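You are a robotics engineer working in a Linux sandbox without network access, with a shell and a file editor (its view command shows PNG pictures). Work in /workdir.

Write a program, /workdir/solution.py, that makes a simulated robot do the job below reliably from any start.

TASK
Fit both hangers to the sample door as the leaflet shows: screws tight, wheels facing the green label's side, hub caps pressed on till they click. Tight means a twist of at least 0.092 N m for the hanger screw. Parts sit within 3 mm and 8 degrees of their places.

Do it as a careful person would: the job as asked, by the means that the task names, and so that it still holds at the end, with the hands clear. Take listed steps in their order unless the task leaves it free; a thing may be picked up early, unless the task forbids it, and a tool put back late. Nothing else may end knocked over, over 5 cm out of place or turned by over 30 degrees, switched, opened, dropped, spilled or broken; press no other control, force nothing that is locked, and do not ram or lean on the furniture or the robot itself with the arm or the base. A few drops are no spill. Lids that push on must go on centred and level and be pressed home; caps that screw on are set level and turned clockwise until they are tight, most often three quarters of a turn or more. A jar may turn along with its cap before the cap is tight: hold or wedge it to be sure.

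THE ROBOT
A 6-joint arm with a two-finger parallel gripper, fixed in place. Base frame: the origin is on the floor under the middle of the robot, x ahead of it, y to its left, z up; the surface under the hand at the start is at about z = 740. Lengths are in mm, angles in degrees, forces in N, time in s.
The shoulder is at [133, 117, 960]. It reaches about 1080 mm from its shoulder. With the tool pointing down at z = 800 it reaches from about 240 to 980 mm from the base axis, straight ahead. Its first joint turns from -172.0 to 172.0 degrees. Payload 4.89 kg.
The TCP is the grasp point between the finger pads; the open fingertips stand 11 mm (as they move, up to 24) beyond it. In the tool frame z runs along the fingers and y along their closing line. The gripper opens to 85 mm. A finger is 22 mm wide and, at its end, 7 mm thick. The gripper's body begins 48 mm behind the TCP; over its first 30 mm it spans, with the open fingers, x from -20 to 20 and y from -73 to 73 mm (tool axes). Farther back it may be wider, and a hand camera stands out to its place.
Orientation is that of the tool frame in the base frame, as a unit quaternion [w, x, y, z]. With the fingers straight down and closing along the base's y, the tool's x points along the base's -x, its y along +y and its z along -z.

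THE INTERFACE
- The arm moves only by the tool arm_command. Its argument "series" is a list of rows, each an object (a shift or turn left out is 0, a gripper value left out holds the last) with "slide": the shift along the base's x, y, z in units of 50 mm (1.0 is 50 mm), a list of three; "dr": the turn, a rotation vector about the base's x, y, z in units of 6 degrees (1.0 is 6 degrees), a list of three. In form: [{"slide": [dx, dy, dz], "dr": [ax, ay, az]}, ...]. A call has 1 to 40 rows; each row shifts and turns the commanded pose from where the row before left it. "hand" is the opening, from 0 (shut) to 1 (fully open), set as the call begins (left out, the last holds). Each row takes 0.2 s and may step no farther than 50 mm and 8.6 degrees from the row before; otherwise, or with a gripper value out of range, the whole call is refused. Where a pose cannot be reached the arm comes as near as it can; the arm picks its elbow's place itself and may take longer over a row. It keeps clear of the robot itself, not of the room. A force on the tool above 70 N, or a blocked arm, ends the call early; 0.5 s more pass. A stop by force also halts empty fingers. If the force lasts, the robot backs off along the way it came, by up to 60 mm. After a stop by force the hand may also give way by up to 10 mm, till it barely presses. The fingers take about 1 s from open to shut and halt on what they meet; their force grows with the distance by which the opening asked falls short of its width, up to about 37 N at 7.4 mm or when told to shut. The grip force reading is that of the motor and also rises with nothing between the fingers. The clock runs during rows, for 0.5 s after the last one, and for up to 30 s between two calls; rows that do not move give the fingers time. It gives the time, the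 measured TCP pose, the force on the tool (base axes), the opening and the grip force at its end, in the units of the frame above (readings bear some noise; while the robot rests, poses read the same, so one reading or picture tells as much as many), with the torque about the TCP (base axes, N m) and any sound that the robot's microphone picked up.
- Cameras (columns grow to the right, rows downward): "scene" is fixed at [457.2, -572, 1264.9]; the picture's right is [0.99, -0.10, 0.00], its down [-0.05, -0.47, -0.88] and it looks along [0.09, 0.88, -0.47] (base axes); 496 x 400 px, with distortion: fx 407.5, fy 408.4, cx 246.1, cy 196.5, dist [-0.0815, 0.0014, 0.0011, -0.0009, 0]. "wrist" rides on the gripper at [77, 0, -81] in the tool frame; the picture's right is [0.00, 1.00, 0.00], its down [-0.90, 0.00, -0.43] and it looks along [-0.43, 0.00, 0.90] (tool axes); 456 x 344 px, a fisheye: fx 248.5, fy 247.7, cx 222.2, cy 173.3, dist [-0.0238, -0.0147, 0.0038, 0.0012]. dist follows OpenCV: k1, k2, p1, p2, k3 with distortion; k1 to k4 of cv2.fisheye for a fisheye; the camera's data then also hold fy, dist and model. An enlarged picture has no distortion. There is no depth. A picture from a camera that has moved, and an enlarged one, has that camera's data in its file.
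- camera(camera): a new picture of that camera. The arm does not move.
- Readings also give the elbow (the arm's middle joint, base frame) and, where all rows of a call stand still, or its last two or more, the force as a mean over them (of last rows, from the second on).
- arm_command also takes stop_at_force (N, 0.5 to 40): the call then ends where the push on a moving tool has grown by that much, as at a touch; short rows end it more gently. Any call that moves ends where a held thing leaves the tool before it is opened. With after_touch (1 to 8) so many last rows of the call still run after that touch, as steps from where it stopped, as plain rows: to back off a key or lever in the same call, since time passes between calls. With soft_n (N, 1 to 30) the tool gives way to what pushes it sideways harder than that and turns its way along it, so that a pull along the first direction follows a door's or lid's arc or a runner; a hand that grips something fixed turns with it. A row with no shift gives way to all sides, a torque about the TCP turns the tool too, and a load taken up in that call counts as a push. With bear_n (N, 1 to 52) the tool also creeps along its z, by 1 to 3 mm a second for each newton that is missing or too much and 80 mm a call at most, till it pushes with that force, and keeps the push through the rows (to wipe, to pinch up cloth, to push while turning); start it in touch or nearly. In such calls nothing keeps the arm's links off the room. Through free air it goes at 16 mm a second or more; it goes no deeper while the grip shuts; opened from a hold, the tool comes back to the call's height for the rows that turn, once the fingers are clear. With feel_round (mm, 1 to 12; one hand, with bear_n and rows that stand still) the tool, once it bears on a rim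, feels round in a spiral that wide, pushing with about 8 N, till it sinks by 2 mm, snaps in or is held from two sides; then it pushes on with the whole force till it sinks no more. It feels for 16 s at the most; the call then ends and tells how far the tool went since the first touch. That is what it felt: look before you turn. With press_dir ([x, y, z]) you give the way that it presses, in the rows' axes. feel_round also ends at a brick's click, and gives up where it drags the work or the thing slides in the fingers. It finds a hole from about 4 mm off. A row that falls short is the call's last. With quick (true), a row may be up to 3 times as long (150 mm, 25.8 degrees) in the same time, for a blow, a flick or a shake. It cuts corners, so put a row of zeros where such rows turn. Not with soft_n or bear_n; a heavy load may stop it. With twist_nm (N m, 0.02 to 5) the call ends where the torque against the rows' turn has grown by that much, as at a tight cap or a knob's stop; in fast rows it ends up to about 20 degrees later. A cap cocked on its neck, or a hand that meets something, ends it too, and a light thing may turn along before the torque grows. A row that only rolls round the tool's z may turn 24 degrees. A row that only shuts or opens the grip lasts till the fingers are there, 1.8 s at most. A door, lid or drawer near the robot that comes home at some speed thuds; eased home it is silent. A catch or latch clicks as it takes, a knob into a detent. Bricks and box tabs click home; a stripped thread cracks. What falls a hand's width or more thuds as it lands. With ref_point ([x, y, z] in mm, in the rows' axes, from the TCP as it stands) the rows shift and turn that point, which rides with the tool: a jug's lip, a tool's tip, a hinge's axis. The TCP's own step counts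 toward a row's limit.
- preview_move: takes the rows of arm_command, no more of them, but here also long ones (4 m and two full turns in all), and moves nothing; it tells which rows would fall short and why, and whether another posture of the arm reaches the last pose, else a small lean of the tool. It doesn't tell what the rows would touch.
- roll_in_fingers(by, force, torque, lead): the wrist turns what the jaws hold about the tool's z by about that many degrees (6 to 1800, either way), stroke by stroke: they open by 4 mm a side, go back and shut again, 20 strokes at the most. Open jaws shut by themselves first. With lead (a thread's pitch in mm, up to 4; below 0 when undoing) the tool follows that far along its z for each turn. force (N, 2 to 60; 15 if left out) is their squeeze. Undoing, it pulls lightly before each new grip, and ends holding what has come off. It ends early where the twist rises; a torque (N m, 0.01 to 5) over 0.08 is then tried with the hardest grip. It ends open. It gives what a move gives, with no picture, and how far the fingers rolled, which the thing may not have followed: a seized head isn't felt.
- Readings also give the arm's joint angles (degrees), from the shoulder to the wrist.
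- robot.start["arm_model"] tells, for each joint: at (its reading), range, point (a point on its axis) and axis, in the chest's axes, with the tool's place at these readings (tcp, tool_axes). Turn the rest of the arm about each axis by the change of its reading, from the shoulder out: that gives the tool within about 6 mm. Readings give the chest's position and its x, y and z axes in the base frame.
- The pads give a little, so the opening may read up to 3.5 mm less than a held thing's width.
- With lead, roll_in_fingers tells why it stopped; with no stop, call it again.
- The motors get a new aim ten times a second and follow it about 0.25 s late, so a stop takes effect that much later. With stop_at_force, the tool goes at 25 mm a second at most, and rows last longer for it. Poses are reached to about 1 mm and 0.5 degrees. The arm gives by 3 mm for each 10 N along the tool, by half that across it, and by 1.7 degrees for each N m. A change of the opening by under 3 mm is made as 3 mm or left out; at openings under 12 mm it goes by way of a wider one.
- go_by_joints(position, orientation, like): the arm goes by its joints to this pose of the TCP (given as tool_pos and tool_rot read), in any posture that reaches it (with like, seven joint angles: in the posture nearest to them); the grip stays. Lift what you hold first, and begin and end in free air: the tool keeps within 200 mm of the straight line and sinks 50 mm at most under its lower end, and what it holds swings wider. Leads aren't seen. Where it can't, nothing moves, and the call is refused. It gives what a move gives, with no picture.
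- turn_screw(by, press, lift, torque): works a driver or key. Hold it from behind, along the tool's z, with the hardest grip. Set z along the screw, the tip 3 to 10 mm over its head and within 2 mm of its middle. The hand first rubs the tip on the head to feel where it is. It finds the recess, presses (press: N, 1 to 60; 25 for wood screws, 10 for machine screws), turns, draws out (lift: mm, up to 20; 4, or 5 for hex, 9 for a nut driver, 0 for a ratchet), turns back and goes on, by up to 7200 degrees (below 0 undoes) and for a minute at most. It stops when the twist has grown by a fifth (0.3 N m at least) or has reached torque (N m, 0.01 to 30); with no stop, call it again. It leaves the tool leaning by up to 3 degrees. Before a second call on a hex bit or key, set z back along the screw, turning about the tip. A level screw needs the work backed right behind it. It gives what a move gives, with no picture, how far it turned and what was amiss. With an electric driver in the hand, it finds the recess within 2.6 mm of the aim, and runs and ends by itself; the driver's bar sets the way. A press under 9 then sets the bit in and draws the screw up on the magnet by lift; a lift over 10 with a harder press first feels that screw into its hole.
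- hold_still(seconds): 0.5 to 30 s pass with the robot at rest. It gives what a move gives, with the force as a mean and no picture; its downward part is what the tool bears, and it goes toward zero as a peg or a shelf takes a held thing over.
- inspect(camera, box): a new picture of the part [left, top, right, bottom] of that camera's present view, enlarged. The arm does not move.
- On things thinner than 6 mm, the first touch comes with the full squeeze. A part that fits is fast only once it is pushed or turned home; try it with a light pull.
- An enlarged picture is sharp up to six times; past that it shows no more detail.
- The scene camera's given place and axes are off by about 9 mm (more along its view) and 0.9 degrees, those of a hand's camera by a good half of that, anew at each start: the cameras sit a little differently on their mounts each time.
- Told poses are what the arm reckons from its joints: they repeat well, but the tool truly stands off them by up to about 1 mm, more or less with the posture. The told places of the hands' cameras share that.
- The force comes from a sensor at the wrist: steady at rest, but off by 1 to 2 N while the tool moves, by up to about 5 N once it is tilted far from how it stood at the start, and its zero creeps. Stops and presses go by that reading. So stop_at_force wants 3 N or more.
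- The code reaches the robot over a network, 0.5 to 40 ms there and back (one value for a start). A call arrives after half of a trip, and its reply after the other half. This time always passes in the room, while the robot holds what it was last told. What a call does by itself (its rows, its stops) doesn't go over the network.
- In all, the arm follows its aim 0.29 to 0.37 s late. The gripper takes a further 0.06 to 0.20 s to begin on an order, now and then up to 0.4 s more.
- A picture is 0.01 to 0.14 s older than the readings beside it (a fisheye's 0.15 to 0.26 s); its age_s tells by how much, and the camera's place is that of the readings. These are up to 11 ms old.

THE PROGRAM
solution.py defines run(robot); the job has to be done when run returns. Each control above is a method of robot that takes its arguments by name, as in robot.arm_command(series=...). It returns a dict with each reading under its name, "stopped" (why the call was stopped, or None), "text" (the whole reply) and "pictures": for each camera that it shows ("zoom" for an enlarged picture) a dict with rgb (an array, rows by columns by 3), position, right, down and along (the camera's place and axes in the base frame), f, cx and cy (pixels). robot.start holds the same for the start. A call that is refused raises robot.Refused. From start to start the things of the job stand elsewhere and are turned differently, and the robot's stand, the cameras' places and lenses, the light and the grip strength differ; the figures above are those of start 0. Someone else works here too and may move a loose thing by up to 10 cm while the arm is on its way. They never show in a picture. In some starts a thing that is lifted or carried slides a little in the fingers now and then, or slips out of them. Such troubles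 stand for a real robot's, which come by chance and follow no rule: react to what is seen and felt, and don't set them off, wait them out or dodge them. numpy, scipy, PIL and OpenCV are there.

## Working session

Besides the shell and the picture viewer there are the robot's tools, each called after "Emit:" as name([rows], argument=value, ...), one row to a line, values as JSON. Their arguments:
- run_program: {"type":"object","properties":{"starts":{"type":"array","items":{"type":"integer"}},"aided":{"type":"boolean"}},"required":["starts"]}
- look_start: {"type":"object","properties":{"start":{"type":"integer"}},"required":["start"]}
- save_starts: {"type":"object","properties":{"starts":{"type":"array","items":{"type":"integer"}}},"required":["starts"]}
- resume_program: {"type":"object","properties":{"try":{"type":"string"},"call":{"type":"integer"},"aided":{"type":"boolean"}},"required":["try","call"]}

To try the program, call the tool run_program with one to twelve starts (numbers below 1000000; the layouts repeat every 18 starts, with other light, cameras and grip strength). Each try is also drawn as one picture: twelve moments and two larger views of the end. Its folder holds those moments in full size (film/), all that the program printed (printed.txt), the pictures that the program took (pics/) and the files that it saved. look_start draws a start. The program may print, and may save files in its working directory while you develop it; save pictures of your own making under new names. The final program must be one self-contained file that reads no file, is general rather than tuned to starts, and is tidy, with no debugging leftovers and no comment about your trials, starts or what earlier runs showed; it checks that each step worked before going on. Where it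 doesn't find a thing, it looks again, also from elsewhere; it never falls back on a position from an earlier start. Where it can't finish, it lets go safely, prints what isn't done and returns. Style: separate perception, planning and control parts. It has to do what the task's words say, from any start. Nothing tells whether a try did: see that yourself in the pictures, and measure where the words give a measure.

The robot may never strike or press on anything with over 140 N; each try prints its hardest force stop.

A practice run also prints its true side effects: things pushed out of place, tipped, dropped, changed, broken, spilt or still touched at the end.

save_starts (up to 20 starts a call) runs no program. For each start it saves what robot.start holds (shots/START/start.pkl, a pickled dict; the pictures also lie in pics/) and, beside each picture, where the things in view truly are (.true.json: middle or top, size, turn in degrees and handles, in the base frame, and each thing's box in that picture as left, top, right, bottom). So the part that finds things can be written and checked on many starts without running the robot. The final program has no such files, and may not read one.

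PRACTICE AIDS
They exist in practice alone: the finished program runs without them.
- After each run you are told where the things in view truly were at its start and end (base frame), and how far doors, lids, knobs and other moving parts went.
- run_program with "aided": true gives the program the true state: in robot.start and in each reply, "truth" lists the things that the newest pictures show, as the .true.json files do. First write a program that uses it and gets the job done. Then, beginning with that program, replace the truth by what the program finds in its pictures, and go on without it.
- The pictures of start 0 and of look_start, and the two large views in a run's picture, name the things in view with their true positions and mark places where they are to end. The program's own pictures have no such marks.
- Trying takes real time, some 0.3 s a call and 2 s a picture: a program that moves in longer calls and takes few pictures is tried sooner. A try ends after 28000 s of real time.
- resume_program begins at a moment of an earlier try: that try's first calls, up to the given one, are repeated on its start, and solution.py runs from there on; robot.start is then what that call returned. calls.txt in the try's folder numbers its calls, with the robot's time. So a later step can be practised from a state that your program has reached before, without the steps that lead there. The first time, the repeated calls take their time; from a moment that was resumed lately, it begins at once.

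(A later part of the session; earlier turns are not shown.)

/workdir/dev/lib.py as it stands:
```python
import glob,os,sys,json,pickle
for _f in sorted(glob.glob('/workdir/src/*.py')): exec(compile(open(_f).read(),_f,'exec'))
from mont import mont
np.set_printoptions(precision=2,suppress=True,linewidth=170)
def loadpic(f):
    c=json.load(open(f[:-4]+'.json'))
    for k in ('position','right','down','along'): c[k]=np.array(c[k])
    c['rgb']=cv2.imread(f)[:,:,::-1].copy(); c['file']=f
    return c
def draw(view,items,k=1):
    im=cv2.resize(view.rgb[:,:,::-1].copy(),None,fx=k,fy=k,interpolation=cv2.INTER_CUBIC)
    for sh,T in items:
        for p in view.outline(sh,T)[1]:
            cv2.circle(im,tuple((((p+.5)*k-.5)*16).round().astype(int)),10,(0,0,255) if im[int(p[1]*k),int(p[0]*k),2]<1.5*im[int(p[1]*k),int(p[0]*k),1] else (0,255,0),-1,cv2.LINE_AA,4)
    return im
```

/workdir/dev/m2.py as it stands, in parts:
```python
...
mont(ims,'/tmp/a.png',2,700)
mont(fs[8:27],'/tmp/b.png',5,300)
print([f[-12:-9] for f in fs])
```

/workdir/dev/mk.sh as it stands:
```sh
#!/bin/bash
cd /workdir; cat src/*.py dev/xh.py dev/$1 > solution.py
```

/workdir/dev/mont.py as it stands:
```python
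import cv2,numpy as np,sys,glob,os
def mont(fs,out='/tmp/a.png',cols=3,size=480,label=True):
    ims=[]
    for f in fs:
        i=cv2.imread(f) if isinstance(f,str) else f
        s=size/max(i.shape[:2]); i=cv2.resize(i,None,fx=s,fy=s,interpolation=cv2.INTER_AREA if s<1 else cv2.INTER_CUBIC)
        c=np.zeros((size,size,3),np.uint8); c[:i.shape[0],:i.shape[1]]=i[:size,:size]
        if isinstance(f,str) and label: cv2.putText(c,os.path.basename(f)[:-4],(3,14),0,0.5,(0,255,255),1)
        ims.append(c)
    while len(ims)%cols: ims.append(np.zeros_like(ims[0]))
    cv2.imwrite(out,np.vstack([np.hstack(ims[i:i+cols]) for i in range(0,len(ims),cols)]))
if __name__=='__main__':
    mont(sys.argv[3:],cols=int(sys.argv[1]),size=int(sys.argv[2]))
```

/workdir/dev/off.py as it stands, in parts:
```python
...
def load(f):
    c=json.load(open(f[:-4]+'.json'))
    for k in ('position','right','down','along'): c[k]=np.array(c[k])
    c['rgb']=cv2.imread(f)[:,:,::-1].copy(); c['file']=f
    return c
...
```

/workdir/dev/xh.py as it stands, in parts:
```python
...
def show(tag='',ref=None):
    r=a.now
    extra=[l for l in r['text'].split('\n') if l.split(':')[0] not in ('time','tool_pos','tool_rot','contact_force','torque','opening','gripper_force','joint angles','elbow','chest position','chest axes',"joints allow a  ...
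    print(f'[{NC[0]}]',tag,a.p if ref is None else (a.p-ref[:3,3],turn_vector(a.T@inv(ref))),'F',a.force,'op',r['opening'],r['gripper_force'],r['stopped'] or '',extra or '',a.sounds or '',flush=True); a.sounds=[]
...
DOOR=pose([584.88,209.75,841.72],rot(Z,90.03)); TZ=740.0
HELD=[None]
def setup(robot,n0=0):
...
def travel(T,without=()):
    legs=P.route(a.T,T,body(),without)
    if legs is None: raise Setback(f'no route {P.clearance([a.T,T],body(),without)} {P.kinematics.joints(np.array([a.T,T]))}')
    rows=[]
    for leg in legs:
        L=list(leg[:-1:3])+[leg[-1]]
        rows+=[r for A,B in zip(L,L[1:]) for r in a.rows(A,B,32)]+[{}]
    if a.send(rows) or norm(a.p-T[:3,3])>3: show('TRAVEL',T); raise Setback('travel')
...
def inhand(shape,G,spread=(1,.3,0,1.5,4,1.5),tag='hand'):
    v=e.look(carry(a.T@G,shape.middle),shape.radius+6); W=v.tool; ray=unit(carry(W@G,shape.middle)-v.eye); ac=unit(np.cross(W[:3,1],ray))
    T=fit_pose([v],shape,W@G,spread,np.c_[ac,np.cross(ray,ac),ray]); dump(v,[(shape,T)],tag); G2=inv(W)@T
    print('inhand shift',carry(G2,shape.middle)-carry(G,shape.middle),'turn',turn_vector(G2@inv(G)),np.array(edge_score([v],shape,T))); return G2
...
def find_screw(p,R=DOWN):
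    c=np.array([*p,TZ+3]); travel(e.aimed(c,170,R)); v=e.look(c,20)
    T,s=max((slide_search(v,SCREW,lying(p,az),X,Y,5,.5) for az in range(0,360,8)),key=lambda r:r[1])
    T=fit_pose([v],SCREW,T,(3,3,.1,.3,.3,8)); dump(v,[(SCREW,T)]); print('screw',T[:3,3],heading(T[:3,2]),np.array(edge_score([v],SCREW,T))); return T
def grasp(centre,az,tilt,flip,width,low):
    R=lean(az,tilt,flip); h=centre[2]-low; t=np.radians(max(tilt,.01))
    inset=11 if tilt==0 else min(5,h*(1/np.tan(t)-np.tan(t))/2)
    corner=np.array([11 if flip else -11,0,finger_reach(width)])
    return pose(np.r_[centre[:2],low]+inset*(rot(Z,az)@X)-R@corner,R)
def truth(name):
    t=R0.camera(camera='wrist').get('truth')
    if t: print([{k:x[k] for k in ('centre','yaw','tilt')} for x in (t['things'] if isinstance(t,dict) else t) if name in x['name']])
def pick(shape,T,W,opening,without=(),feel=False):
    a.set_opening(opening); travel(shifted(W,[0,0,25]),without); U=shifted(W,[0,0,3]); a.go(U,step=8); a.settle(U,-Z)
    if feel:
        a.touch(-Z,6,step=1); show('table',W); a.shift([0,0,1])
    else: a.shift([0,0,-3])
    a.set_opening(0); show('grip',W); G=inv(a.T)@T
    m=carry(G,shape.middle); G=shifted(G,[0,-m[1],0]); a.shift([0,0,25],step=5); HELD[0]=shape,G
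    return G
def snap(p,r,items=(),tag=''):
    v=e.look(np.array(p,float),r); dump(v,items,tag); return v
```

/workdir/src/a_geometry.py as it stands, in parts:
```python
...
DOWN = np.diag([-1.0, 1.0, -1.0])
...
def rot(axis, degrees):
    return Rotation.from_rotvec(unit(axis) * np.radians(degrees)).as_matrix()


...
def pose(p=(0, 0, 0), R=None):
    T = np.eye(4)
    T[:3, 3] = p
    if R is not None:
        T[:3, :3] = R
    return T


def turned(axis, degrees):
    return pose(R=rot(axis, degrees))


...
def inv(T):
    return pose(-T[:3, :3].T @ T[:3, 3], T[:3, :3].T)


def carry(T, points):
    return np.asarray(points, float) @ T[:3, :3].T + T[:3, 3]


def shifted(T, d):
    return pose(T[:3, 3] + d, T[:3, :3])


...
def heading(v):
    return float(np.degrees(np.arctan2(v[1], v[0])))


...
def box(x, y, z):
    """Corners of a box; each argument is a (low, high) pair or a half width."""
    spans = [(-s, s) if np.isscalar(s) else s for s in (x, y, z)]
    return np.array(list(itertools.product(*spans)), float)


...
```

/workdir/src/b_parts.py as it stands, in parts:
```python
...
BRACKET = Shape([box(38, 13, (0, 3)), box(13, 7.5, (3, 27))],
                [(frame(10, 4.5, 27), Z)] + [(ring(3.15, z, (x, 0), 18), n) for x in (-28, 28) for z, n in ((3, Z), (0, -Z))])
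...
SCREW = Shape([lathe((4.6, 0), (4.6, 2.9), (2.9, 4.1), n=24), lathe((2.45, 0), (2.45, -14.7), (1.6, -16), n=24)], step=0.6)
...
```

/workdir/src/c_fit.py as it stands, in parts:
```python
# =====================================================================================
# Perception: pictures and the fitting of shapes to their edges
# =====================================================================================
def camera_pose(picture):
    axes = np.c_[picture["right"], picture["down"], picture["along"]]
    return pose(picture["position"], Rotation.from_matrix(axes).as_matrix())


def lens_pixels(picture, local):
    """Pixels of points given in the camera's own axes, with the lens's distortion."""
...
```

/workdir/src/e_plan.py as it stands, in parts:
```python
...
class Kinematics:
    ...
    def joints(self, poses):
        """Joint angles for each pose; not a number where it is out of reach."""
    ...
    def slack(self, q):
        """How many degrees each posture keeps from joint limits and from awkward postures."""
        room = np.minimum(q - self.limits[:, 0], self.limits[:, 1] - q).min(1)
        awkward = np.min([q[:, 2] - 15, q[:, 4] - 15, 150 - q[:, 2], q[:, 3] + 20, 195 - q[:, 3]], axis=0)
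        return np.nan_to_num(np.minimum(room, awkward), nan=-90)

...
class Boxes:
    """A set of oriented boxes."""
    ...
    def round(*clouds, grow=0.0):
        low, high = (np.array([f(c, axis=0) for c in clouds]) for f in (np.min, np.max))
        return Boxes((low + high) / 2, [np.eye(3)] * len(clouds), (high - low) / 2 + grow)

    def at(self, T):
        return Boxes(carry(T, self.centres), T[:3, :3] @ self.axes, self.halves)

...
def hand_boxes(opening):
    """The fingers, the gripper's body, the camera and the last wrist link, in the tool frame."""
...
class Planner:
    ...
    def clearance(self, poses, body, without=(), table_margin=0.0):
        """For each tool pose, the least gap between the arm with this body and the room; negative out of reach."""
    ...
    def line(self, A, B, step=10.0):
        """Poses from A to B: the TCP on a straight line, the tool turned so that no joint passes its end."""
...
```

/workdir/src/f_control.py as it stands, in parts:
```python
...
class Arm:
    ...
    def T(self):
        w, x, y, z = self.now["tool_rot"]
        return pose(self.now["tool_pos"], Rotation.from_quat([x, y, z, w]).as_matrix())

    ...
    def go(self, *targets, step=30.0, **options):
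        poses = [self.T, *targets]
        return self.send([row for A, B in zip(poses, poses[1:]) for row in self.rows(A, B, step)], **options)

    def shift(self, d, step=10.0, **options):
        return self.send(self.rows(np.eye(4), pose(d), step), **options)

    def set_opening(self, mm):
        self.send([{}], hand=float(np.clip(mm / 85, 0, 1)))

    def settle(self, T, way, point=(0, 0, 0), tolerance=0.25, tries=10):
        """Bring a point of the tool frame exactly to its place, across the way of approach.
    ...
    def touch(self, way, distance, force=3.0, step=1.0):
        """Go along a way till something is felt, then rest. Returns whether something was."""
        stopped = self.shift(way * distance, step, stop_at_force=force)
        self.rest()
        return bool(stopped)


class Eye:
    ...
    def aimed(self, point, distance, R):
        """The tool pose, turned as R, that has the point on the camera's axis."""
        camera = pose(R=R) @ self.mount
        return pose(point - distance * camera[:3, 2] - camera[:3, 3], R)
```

View /tmp/a.png

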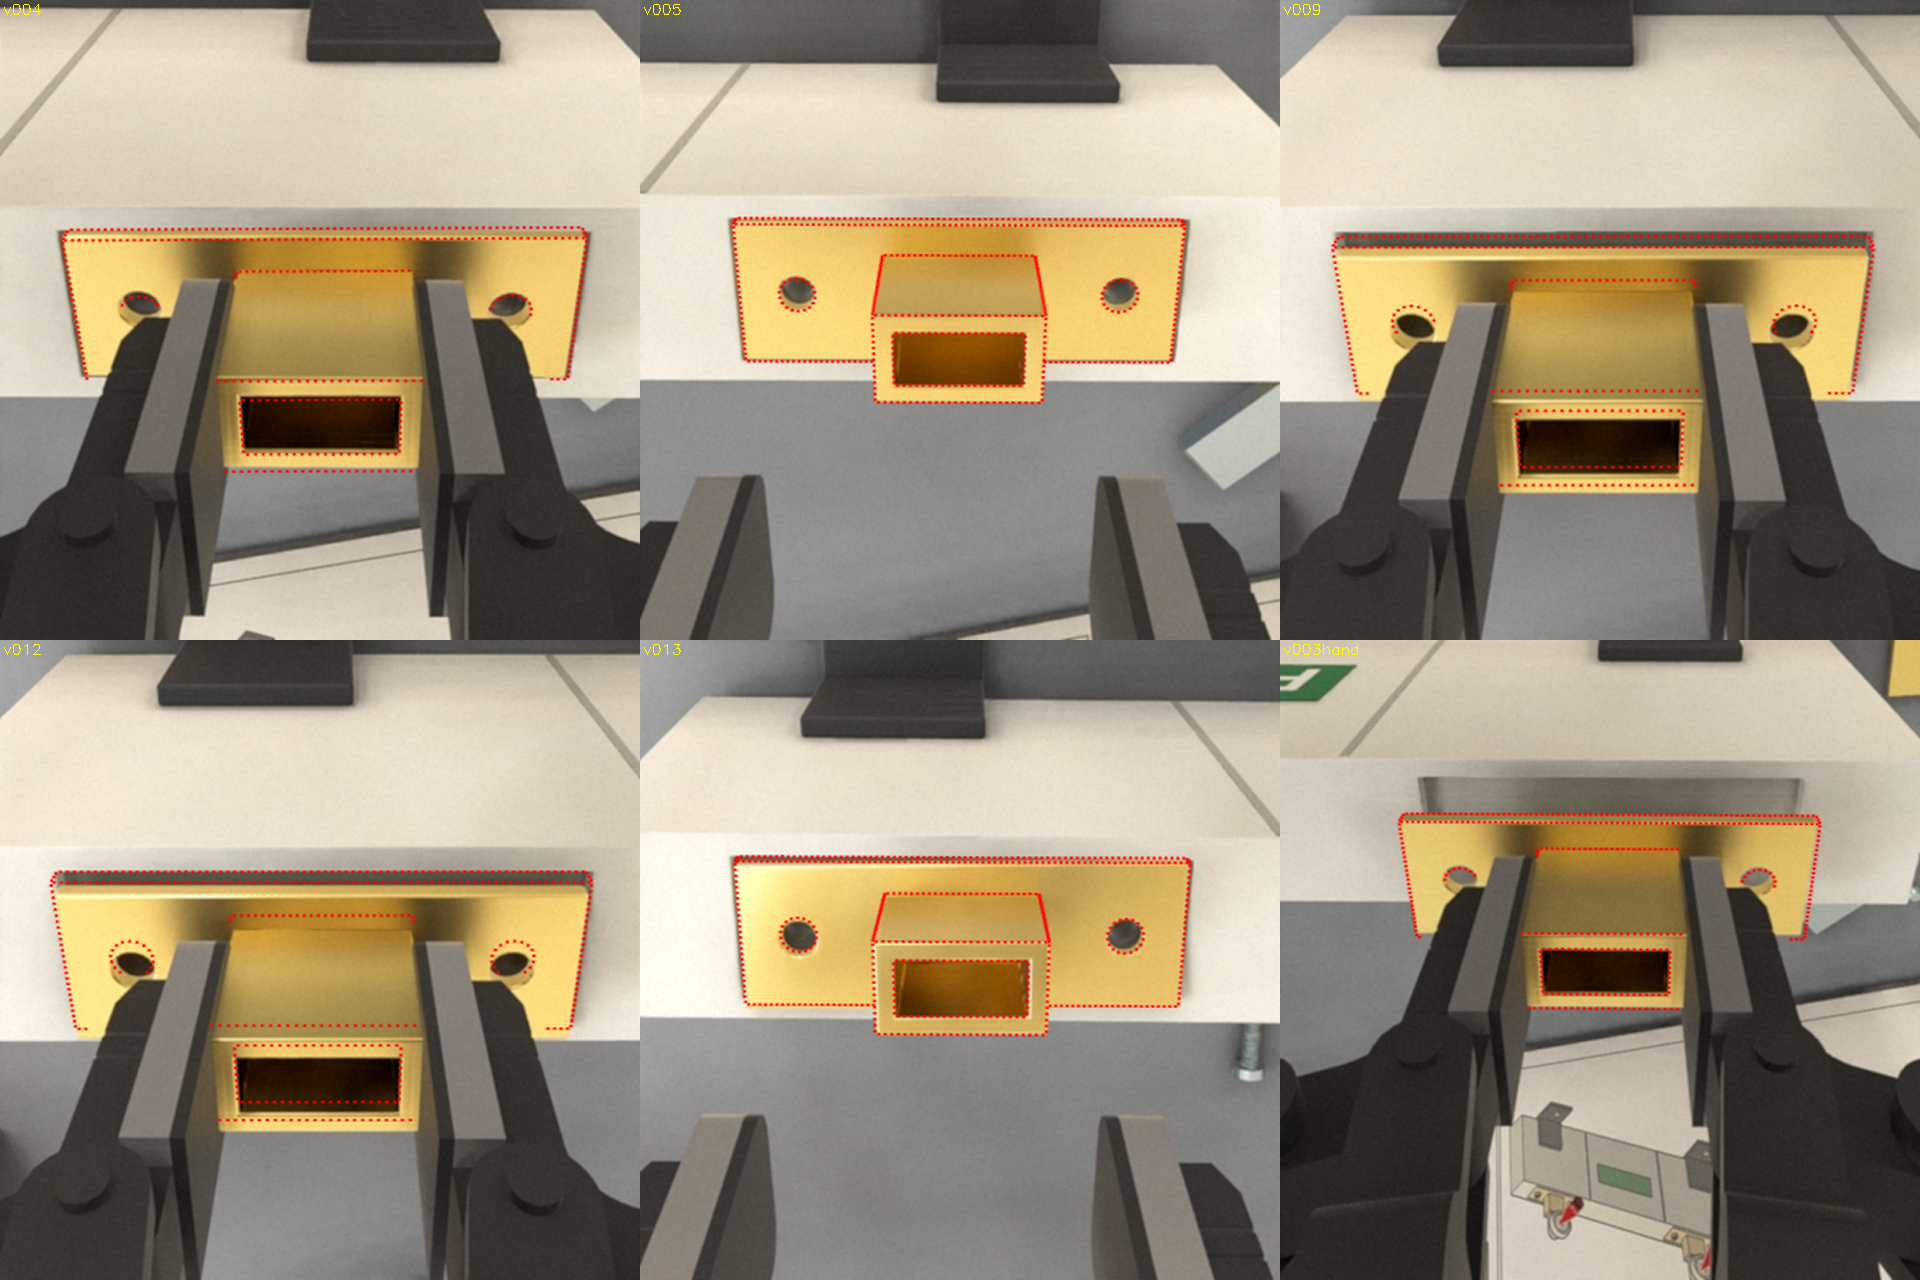

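```bash
cd /workdir && sed -i 's/S=fit_pose(\[v\],BRACKET,S,(2,2,0,0,0,2));/v.blockers.append((Shape([box(180,17.5,(-50,3))]),DOOR,-.6)); S=slide_search(v,BRACKET,S,X,Y,3,.2)[0]; S=fit_pose([v],BRACKET,S,(2,2,0,0,0,2),reaches=(.6,.4,.3));/' dev/x8.py && dev/mk.sh x8.py && cat > dev/x9.py <<'E'
def fitted():
    for k in (115,-115): P.things[f'b{k}']=Boxes.round(*BRACKET.solids).at(DOOR@pose([k,0,0]))
def screw_in(p,hx,flipfirst=False):
    a.set_opening(17); T=find_screw(p); az=heading(T[:3,2]); head=carry(T,[0,0,1.45]); hole=DOOR@pose([hx,0,3+16]); best=None
    for tilt in (54,48,40,30):
      for flip in (False,True):
        W=grasp(head,az,tilt,flip,9.2,TZ+.7); c=P.clearance([W],hand_boxes(17),table_margin=5)[0]
        if c<3: continue
        G=inv(W)@T
        for s in range(0,360,15):
            Wp=hole@turned(Z,s)@inv(G); c2=P.clearance([Wp,shifted(Wp,[0,0,-4])],hand_boxes(17)).min(); sl=P.kinematics.slack(P.kinematics.joints(np.array([W,Wp]))).min()
            sc=min(c2,6)+min(sl,30)/30+tilt/30
            if best is None or sc>best[0]: best=sc,W,s,tilt,flip,c,c2,sl
    print(best[2:]); W,s=best[1:3]
    G=pick(SCREW,T,W,17,feel=True); inhand(SCREW,G,(.5,.3,0,1,8,1))
    Wp=hole@turned(Z,s)@inv(G); travel(shifted(Wp,[0,0,12])); G=inhand(SCREW,G,(.5,.3,0,1,8,1)); Wp=hole@turned(Z,s)@inv(G)
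    U=shifted(Wp,[0,0,2]); a.go(U); a.settle(U,-Z,carry(G,[0,0,-16])); show('settled',U); c=hole[:3,3]-[0,0,8]; br=(BRACKET,DOOR@pose([np.sign(hx)*115,0,0]))
    snap(c,18,[(SCREW,a.T@G),br])
    a.touch(-Z,12); show('in',Wp); snap(c,18,[(SCREW,a.T@G),br])
    a.set_opening(17); show('open'); HELD[0]=None; snap(c,18)
    a.shift(-a.T[:3,2]*40,step=8); snap(c,18); truth('screw'); show('done')
    P.things[f's{hx}']=Boxes.round(box(6,6,(3,21))).at(DOOR@pose([hx,0,0]))
def run(robot):
    setup(robot,N0); fitted()
    for p,hx in (([449,111],143),([409,87],87),([384,55],-87),([669,181],-143)): screw_in(p,hx)
E
```

```text
(no output)
```

Emit:
run_program(starts=[2], aided=true)

```text
start 2: the program ran to its end; ended at 109 s after 90 calls; force stops 0; side effects: none; picture: runs/020_start2/film.png
truly, at the start (base frame, mm): hanger bracket middle [555.0, 429.0, 753.0], turned 4.0 degrees; axle post middle [670.0, 418.0, 755.0], turned 43.0 degrees; nylon wheel middle [405.0, -31.0, 745.0], turned 131.0 degrees; hanger bracket middle [620.0, 513.0, 753.0], turned -60.0 degrees; axle post middle [509.0, 154.0, 755.0], turned 47.0 degrees; hanger screw middle [384.0, 55.0, 743.0], turned 45.0 degrees; hanger screw middle [409.0, 87.0, 743.0], turned 139.0 degrees; hub cap middle [513.0, 31.0, 745.0], turned -68.0 degrees; hanger screw middle [449.0, 111.0, 744.0], turned -75.0 degrees; hub cap middle [376.0, 253.0, 745.0], turned -39.0 degrees; electric cross screwdriver middle [749.0, -76.0, 899.0], turned -105.0 degrees; screw block middle [520.0, -60.0, 750.0], turned -90.0 degrees; way bar (green end pushed in: it drives in; red: o middle [744.0, -74.0, 848.0], slid to 5.0 (shut -5.0, open 5.0); rubber door stop middle [535.0, -260.0, 750.0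], turned -90.0 degrees; tool block middle [750.0, -76.0, 775.0], turned -105.0 degrees; pull handle middle [660.0, -260.0, 750.0], turned -2.0 degrees
truly, at the end (base frame, mm): hanger bracket middle [585.0, 95.0, 855.0], turned -90.0 degrees; axle post middle [670.0, 418.0, 755.0], turned 43.0 degrees; nylon wheel middle [405.0, -31.0, 745.0], turned 131.0 degrees; hanger bracket middle [585.0, 325.0, 855.0], turned -90.0 degrees; axle post middle [509.0, 154.0, 755.0], turned 47.0 degrees; hanger screw middle [384.0, 55.0, 743.0], turned 45.0 degrees; hanger screw middle [409.0, 87.0, 743.0], turned 139.0 degrees; hub cap middle [513.0, 31.0, 745.0], turned -68.0 degrees; hanger screw middle [449.0, 111.0, 744.0], turned -75.0 degrees; hanger screw middle [669.0, 181.0, 743.0], turned -119.0 degrees; hub cap middle [376.0, 253.0, 745.0], turned -39.0 degrees; screw block middle [520.0, -60.0, 750.0], turned -90.0 degrees; tool block middle [750.0, -76.0, 775.0], turned -105.0 degrees; hanger leaflet middle [864.0, 293.0, 873.0], turned -76.0 degrees; rubber door stop middle [535.0, -260.0, 750.0], turned -90.0 degrees; pull handle middle [660.0, -260.0, 750.0], turned -2.0 degrees
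truly, parts that move: way bar (green end pushed in: it drives in; red: o slides from -5 (shut) to 5 (open) mm: 5 at the start, 5 to 5 on the way, 5 at the end; electric cross screwdriver shaft turns from 0 (shut) to 360 (open) degrees: -0 at the start, -0 to -0 on the way, -0 at the end
located [619.47 512.53 740.  ] [  0.     0.   -59.64] [  0.82 480.4 ]
[16] grip (array([ 0.03, -0.23, -0.61]), array([-0.03,  0.11, -0.09])) F [-0.76 -0.33  0.39] op 26.1 32.5   
inhand shift [0.18 0.07 0.15] turn [-0.1  -0.5  -0.16] [  0.8  352.15]
inhand shift [-0.1   0.13 -0.07] turn [-0.51 -1.74 -0.27] [  0.74 349.88]
[28] settled (array([-0.03, -0.14, -0.42]), array([-0.26, -0.11, -0.29])) F [ 0.1  0.1 -0.4] op 26.1 33.2   
[30] down (array([0.27, 0.06, 3.58]), array([-0.14, -0.23, -0.29])) F [-0.17 -0.46  0.46] op 26.1 32.8   
seen [ 0.89 -0.02  3.  ] [-0.14 -0.19 -0.34] [  0.78 352.17]
[40] settled (array([0.38, 0.16, 0.3 ]), array([0.08, 0.23, 0.15])) F [-0.2 -0.6 -0.6] op 26.1 32.6   
[42] down (array([ 0.28,  0.46, -0.2 ]), array([-0.03,  0.23,  0.15])) F [-0.77  0.32  0.52] op 26.1 32.6   
seen [-0.39  0.61  0.  ] [0.04 0.22 0.07] [  0.76 276.54]
located [584.91 325.15 841.17] [ -0.29   0.2  -89.89] [  0.72 463.21]
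[584.82 324.75 841.72]
[{'centre': [555.0, 429.0, 753.0], 'yaw': 4.0, 'tilt': 0}, {'centre': [585.0, 325.0, 855.0], 'yaw': -90.0, 'tilt': 0}]
[49] done [586.7 321.6 932.3] F [-0.18 -0.47  0.18] op 38.0 0.1   
located [554.09 428.98 740.  ] [0.  0.  4.1] [  0.77 412.02]
[63] grip (array([-0.09,  0.02,  0.39]), array([-0.32, -0.17,  0.11])) F [-0.42  0.02  0.43] op 26.1 32.9   
inhand shift [0.03 0.04 0.03] turn [ 0.49 -0.32  0.48] [  0.65 352.77]
inhand shift [-0.14  0.15 -0.11] turn [-0.3  -1.18  0.18] [  0.78 353.5 ]
[70] settled (array([ 0.33, -0.  , -0.41]), array([-0.08,  0.24, -0.37])) F [-0.2 -0.5 -0.8] op 26.1 32.1   
[72] down (array([ 0.53, -0.2 ,  3.19]), array([-0.08,  0.13, -0.37])) F [-0.7  -0.86  0.7 ] op 26.1 33.0   
seen [ 1.92 -0.11  3.  ] [-0.03  0.18 -0.46] [  0.78 352.59]
[81] settled (array([ 0.22, -0.19,  0.  ]), array([-0.08,  0.24,  0.06])) F [-0.3 -0.1 -0.6] op 26.1 32.8   
[83] down (array([ 0.42,  0.01, -0.1 ]), array([-0.08,  0.13,  0.06])) F [-0.68  0.04 -0.01] op 26.1 32.9   
seen [ 0.06 -0.3   0.  ] [-0.    0.17  0.62] [  0.78 277.79]
located [585.89  94.32 840.73] [  0.61  -0.65 -90.01] [  0.79 462.93]
[584.94  94.75 841.72]
[{'centre': [585.0, 95.0, 855.0], 'yaw': -90.0, 'tilt': 0}, {'centre': [585.0, 325.0, 855.0], 'yaw': -90.0, 'tilt': 0}]
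[90] done [586.4  91.8 931.6] F [-0.65  0.22 -0.24] op 38.0 0.0
```

```bash
cd /workdir && tail -2 runs/020_start2/calls.txt; sed -i 's/N0/90/' dev/x9.py && dev/mk.sh x9.py
```

```text
89 109.1 s inspect
90 109.2 s camera
```

Emit:
resume_program(try="runs/020_start2", call=90, aided=true)

```text
start 2: the program crashed; ended at 191 s after 69 calls; force stops 0; side effects: none; picture: runs/021_start2/film.png
truly, at the start (base frame, mm): hanger bracket middle [555.0, 429.0, 753.0], turned 4.0 degrees; axle post middle [670.0, 418.0, 755.0], turned 43.0 degrees; nylon wheel middle [405.0, -31.0, 745.0], turned 131.0 degrees; hanger bracket middle [620.0, 513.0, 753.0], turned -60.0 degrees; axle post middle [509.0, 154.0, 755.0], turned 47.0 degrees; hanger screw middle [384.0, 55.0, 743.0], turned 45.0 degrees; hanger screw middle [409.0, 87.0, 743.0], turned 139.0 degrees; hub cap middle [513.0, 31.0, 745.0], turned -68.0 degrees; hanger screw middle [449.0, 111.0, 744.0], turned -75.0 degrees; hub cap middle [376.0, 253.0, 745.0], turned -39.0 degrees; electric cross screwdriver middle [749.0, -76.0, 899.0], turned -105.0 degrees; screw block middle [520.0, -60.0, 750.0], turned -90.0 degrees; way bar (green end pushed in: it drives in; red: o middle [744.0, -74.0, 848.0], slid to 5.0 (shut -5.0, open 5.0); rubber door stop middle [535.0, -260.0, 750.0], turned -90.0 degrees; tool block middle [750.0, -76.0, 775.0], turned -105.0 degrees; pull handle middle [660.0, -260.0, 750.0], turned -2.0 degrees
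truly, at the end (base frame, mm): hanger bracket middle [585.0, 95.0, 855.0], turned -90.0 degrees; axle post middle [670.0, 418.0, 755.0], turned 43.0 degrees; nylon wheel middle [405.0, -31.0, 745.0], turned 131.0 degrees; hanger bracket middle [585.0, 325.0, 855.0], turned -90.0 degrees; axle post middle [509.0, 154.0, 755.0], turned 47.0 degrees; nylon wheel middle [626.0, 236.0, 745.0], turned -80.0 degrees; hanger screw middle [384.0, 55.0, 743.0], turned 45.0 degrees; hanger screw middle [585.0, 297.0, 851.0], turned -76.0 degrees; hub cap middle [513.0, 31.0, 745.0], turned -68.0 degrees; hanger screw middle [585.0, 353.0, 851.0], turned 121.0 degrees; hanger screw middle [669.0, 181.0, 743.0], turned -119.0 degrees; hub cap middle [376.0, 253.0, 745.0], turned -39.0 degrees; hanger leaflet middle [864.0, 293.0, 873.0], turned -76.0 degrees; electric cross screwdriver middle [749.0, -76.0, 899.0], turned -105.0 degrees; screw block middle [520.0, -60.0, 750.0], turned -90.0 degrees; way bar (green end pushed in: it drives in; red: o middle [744.0, -74.0, 848.0], slid to 5.0 (shut -5.0, open 5.0)
truly, parts that move: way bar (green end pushed in: it drives in; red: o slides from -5 (shut) to 5 (open) mm: 5 at the start, 5 to 5 on the way, 5 at the end; electric cross screwdriver shaft turns from 0 (shut) to 360 (open) degrees: -0 at the start, -0 to -0 on the way, -0 at the end
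0.62 87.77]
(30, 40, False, np.float64(5.701137160034824), np.float64(-1.0824852879798357), np.float64(34.74490368487659))
[133] table (array([ 0.26, -0.11, -0.6 ]), array([-0.11,  0.16, -0.27])) F [-1.29 -0.54  1.74] op 17.2 0.0   
[135] grip (array([-0.04, -0.21,  0.3 ]), array([-0.11,  0.16, -0.27])) F [-1.08 -0.67  1.31] op 8.9 33.1   
inhand shift [0.23 0.11 0.18] turn [-0.05 -1.11  0.02] [ 0.57 70.84]
inhand shift [ 0.23 -0.01  0.18] turn [-0.11  0.1   0.09] [ 0.62 70.8 ]
[146] settled (array([ 0.01,  0.15, -0.52]), array([ 0.17, -0.08, -0.11])) F [-0.2 -0.5 -1.1] op 8.9 33.0   
[150] in (array([-0.09,  0.05, -2.72]), array([ 0.17, -0.08, -0.11])) F [-0.73 -0.41 -0.36] op 8.9 33.2   
[152] open [595.2 278.7 870.4] F [-0.67 -0.5  -0.55] op 16.8 0.1   
[{'centre': [384.0, 55.0, 743.0], 'yaw': 45.0, 'tilt': 81}, {'centre': [585.0, 297.0, 851.0], 'yaw': -76.0, 'tilt': 0}, {'centre': [585.0, 353.0, 851.0], 'yaw': 121.0, 'tilt': 0}, {'centre': [669.0, 181.0, 743.0], 'yaw': -119.0, 'tilt': 81}, {'centre': [749.0, -76.0, 899.0], 'yaw': -105.0, 'tilt': 0}, {'centre': [520.0, -60.0, 750.0], 'yaw': -90.0, 'tilt': 0}]
[158] done [608.4 255.2 899.6] F [-0.31 -0.85 -0.97] op 16.8 0.0   
Traceback (most recent call last):
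  File "solution.py", line 844, in run
    for p,hx in (([449,111],143),([409,87],87),([384,55],-87),([669,181],-143)): screw_in(p,hx)
                                                                                 ~~~~~~~~^^^^^^
  File "solution.py", line 823, in screw_in
    a.set_opening(17); T=find_screw(p); az=heading(T[:3,2]); head=carry(T,[0,0,1.45]); hole=DOOR@pose([hx,0,3+16]); best=None
                         ~~~~~~~~~~^^^
  File "solution.py", line 799, in find_screw
    c=np.array([*p,TZ+3]); travel(e.aimed(c,170,R)); v=e.look(c,20)
                           ~~~~~~^^^^^^^^^^^^^^^^^^
  File "solution.py", line 778, in travel
    if legs is None: raise Setback(f'no route {P.clearance([a.T,T],body(),without)} {P.kinematics.joints(np.array([a.T,T]))}')
                     ^^^^^^^^^^^^^^^^^^^^^^^^^^^^^^^^^^^^^^^^^^^^^^^^^^^^^^^^^^^^^^^^^^^^^^^^^^^^^^^^^^^^^^^^^^^^^^^^^^^^^^^^^
<run_path>.Setback: no route [ 29.58 -99.  ] [[  -1.75   28.71   93.8    97.29   55.22 -129.61]
 [ -14.81   -2.82  148.19  145.37   90.    -14.81]]
```

```bash
cd /workdir/dev; head -12 ../runs/021_start2/printed.txt | cut -c1-250;  python3 mont.py 5 380 ../runs/021_start2/v0*.png
```

```text
screw [447.69 116.15 744.19] 101.87194831021962 [ 0.54 80.72]
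(210, 40, True, np.float64(4.927075599036445), np.float64(-1.081420645276823), np.float64(17.477351836234334))
[100] table (array([-0.19, -0.37, -0.4 ]), array([ 0.17,  0.24, -0.12])) F [-0.71 -0.2   1.33] op 17.2 0.0   
[102] grip (array([-0.19, -0.17,  0.3 ]), array([ 0.17,  0.24, -0.12])) F [-0.9  -0.38  1.36] op 9.2 32.8   
inhand shift [-0.08  0.02 -0.06] turn [-0.1   1.64 -0.02] [ 0.8  51.57]
inhand shift [-0.03  0.04 -0.02] turn [-0.09  2.2  -0.  ] [ 0.77 50.94]
[112] settled (array([0.1 , 0.23, 0.16]), array([ 0.02,  0.06, -0.04])) F [-1.  -0.6  1.3] op 9.2 32.2   
[116] in (array([-0.1 ,  0.33, -3.14]), array([ 0.02,  0.06, -0.04])) F [-0.49 -0.28  0.92] op 9.2 33.1   
[118] open [574.5 370.5 870.5] F [-0.38 -0.33  0.77] op 17.2 0.0   
[{'centre': [384.0, 55.0, 743.0], 'yaw': 45.0, 'tilt': 81}, {'centre': [409.0, 87.0, 743.0], 'yaw': 139.0, 'tilt': 81}, {'centre': [585.0, 353.0, 851.0], 'yaw': 121.0, 'tilt': 0}, {'centre': [669.0, 181.0, 743.0], 'yaw': -119.0, 'tilt': 81}]
[124] done [561.2 392.1 901.1] F [-0.7  -0.59  0.84] op 17.2 0.1   
screw [414.61  89.08 744.19] 18.547656344193296 [ 0.62 87.77]
```

View /tmp/a.png

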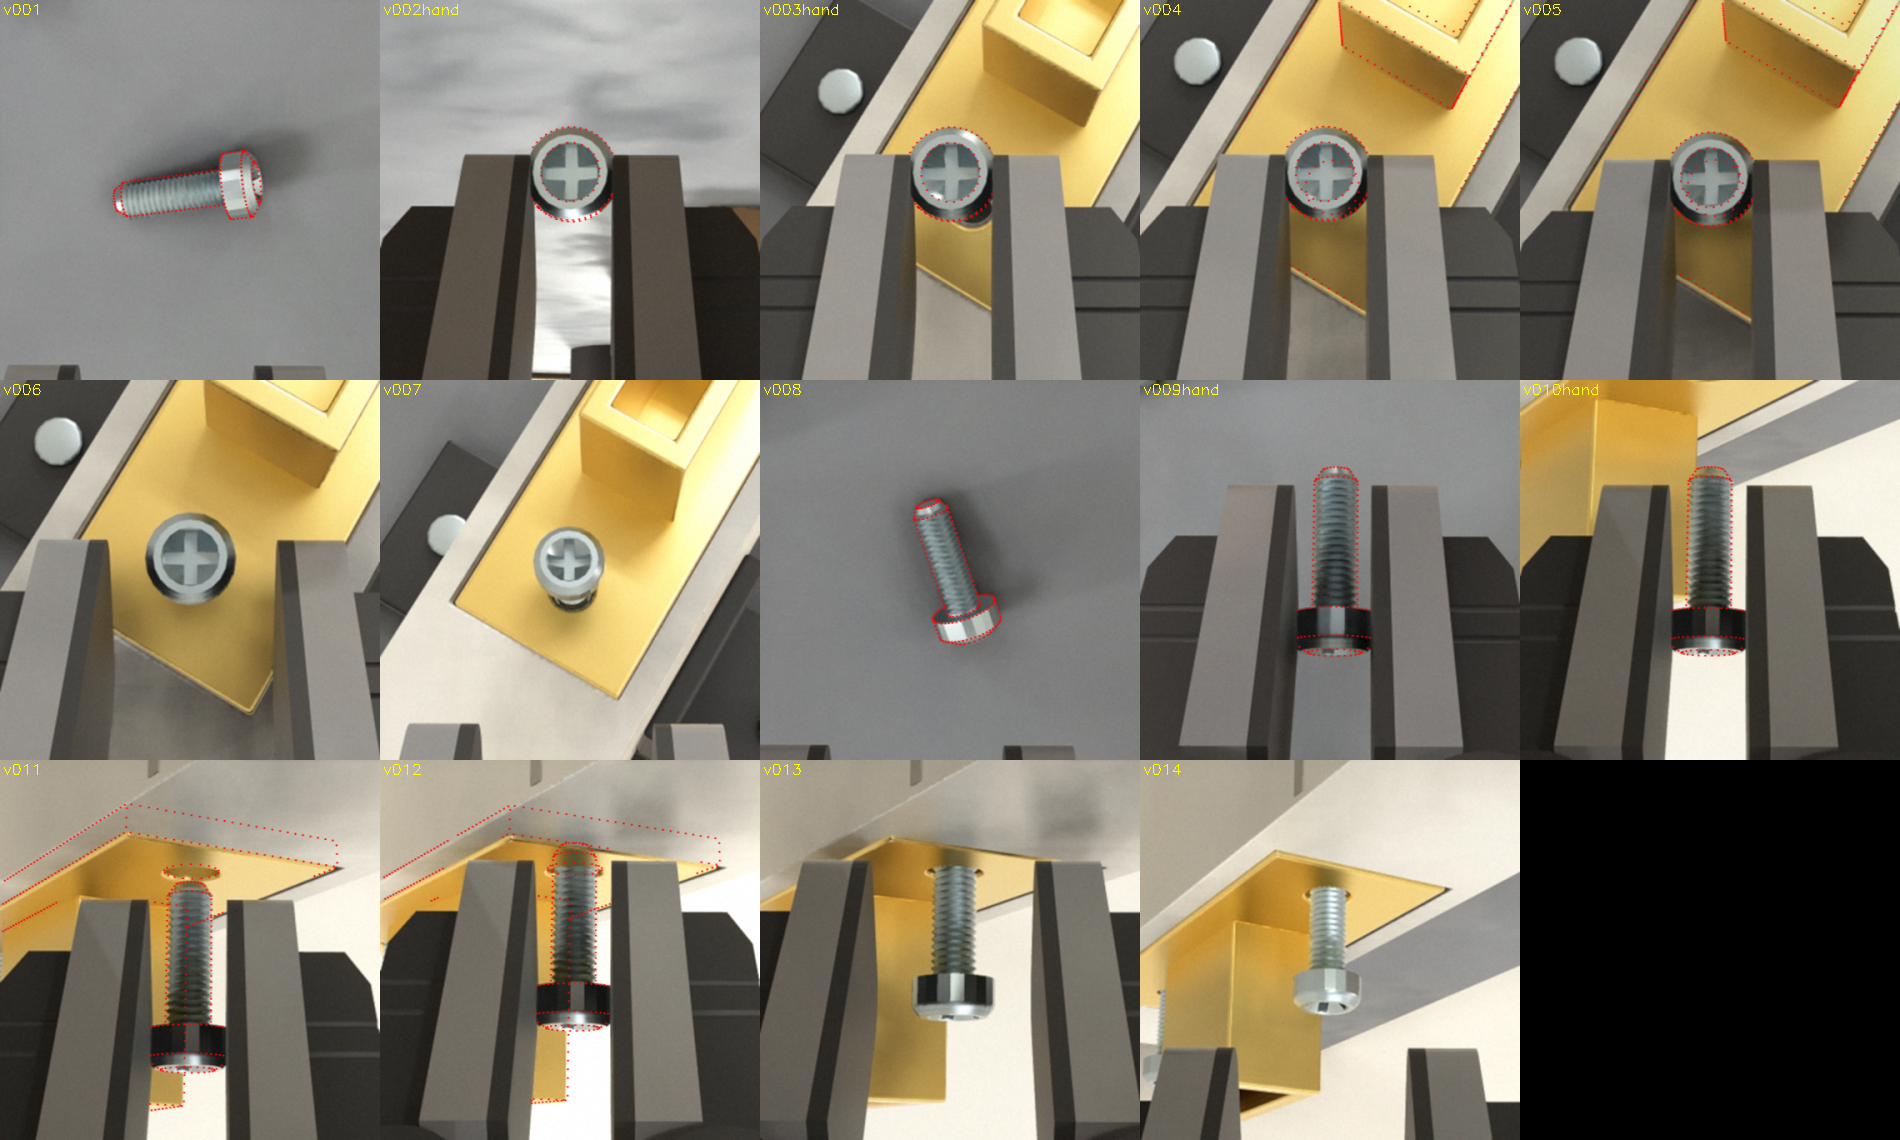

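```bash
cd /workdir && sed -i 's/150 - q\[:, 2\]/160 - q[:, 2]/' src/e_plan.py && python3 - <<'E'
s=open('/workdir/dev/x9.py').read()
s=s[:s.index('def run(robot)')]
s=s.replace("T=find_screw(p);","T=find_screw(p,DOWN if p[0]<600 else rot(Z,90)@DOWN);")
open('/workdir/dev/x9.py','w').write(s+'''def run(robot):
    setup(robot,159); fitted()
    for p,hx in (([384,55],-87),([669,181],-143)): screw_in(p,hx)
    a.set_opening(85)
    for yaw,tilt,z,d in ((-15,0,966,200),(-15,-40,900,300),(75,-40,900,300),(-15,-50,830,200)):
        c=np.array([749.5,-76,z]); travel(e.aimed(c,d,rot(Z,yaw)@rot(Y,tilt)@DOWN)); snap(c,50 if d==200 else 100)
    show('end')
''')
E
dev/mk.sh x9.py; tail -2 runs/021_start2/calls.txt
```

```text
158 190.3 s camera
159 191.1 s arm_command
```

Emit:
resume_program(try="runs/021_start2", call=159, aided=true)

```text
start 2: the program crashed; ended at 198 s after 4 calls; force stops 0; side effects: none; picture: runs/022_start2/film.png
truly, at the start (base frame, mm): hanger bracket middle [555.0, 429.0, 753.0], turned 4.0 degrees; axle post middle [670.0, 418.0, 755.0], turned 43.0 degrees; nylon wheel middle [405.0, -31.0, 745.0], turned 131.0 degrees; hanger bracket middle [620.0, 513.0, 753.0], turned -60.0 degrees; axle post middle [509.0, 154.0, 755.0], turned 47.0 degrees; hanger screw middle [384.0, 55.0, 743.0], turned 45.0 degrees; hanger screw middle [409.0, 87.0, 743.0], turned 139.0 degrees; hub cap middle [513.0, 31.0, 745.0], turned -68.0 degrees; hanger screw middle [449.0, 111.0, 744.0], turned -75.0 degrees; hub cap middle [376.0, 253.0, 745.0], turned -39.0 degrees; electric cross screwdriver middle [749.0, -76.0, 899.0], turned -105.0 degrees; screw block middle [520.0, -60.0, 750.0], turned -90.0 degrees; way bar (green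 end pushed in: it drives in; red: o middle [744.0, -74.0, 848.0], slid to 5.0 (shut -5.0, open 5.0); rubber door stop middle [535.0, -260.0, 750.0], turned -90.0 degrees; tool block middle [750.0, -76.0, 775.0], turned -105.0 degrees; pull handle middle [660.0, -260.0, 750.0], turned -2.0 degrees
truly, at the end (base frame, mm): hanger bracket middle [585.0, 95.0, 855.0], turned -90.0 degrees; axle post middle [670.0, 418.0, 755.0], turned 43.0 degrees; nylon wheel middle [405.0, -31.0, 745.0], turned 131.0 degrees; hanger bracket middle [585.0, 325.0, 855.0], turned -90.0 degrees; axle post middle [509.0, 154.0, 755.0], turned 47.0 degrees; hanger screw middle [384.0, 55.0, 743.0], turned 45.0 degrees; hanger screw middle [585.0, 297.0, 851.0], turned -76.0 degrees; hub cap middle [513.0, 31.0, 745.0], turned -68.0 degrees; hanger screw middle [585.0, 353.0, 851.0], turned 121.0 degrees; hub cap middle [376.0, 253.0, 745.0], turned -39.0 degrees; screw block middle [520.0, -60.0, 750.0], turned -90.0 degrees; rubber door stop middle [535.0, -260.0, 750.0], turned -90.0 degrees; way bar (green end pushed in: it drives in; red: o middle [744.0, -74.0, 848.0], slid to 5.0 (shut -5.0, open 5.0); tool block middle [750.0, -76.0, 775.0], turned -105.0 degrees; electric cross screwdriver middle [749.0, -76.0, 899.0], turned -105.0 degrees; pull handle middle [660.0, -260.0, 750.0], turned -2.0 degrees
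truly, parts that move: way bar (green end pushed in: it drives in; red: o slides from -5 (shut) to 5 (open) mm: 5 at the start, 5 to 5 on the way, 5 at the end
screw [378.57  56.32 744.19] 165.43732518667923 [ 0.65 82.38]
Traceback (most recent call last):
  File "solution.py", line 844, in run
    for p,hx in (([384,55],-87),([669,181],-143)): screw_in(p,hx)
                                                   ~~~~~~~~^^^^^^
  File "solution.py", line 833, in screw_in
    print(best[2:]); W,s=best[1:3]
          ~~~~^^^^
TypeError: 'NoneType' object is not subscriptable
```

```bash
cd /workdir/dev; cat > m5.py <<'E'
from lib import *
ims=[]
for s in range(18):
    st=pickle.load(open(f'/workdir/shots/{s}/start.pkl','rb')); pic=st['pictures']['scene']; C=camera_pose(pic)
    xs=np.arange(1400,-300,-3.); ys=np.arange(1200,-700,-3.)
    z=float(sys.argv[1])
    Pts=np.stack(np.broadcast_arrays(xs[:,None],ys[None],z),-1).reshape(-1,3); L=carry(inv(C),Pts); px=lens_pixels(pic,L); px[L[:,2]<10]=-9
    im=cv2.remap(np.ascontiguousarray(pic['rgb'][:,:,::-1]),px.reshape(len(xs),len(ys),2).astype(np.float32),None,cv2.INTER_LINEAR)
    for g in range(-200,1400,200): cv2.line(im,(0,(1400-g)//3),(999,(1400-g)//3),(0,255,255) if g else (0,0,255),1)
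    for g in range(-600,1200,200): cv2.line(im,((1200-g)//3,0),((1200-g)//3,999),(0,255,255) if g else (0,0,255),1)
    cv2.putText(im,str(s),(5,25),0,1,(0,255,0),2); ims.append(im)
mont(ims[:12],cols=4,size=500); mont(ims[12:],'/tmp/b.png',cols=3,size=500)
E
python3 m5.py 740
```

```text
(no output)
```

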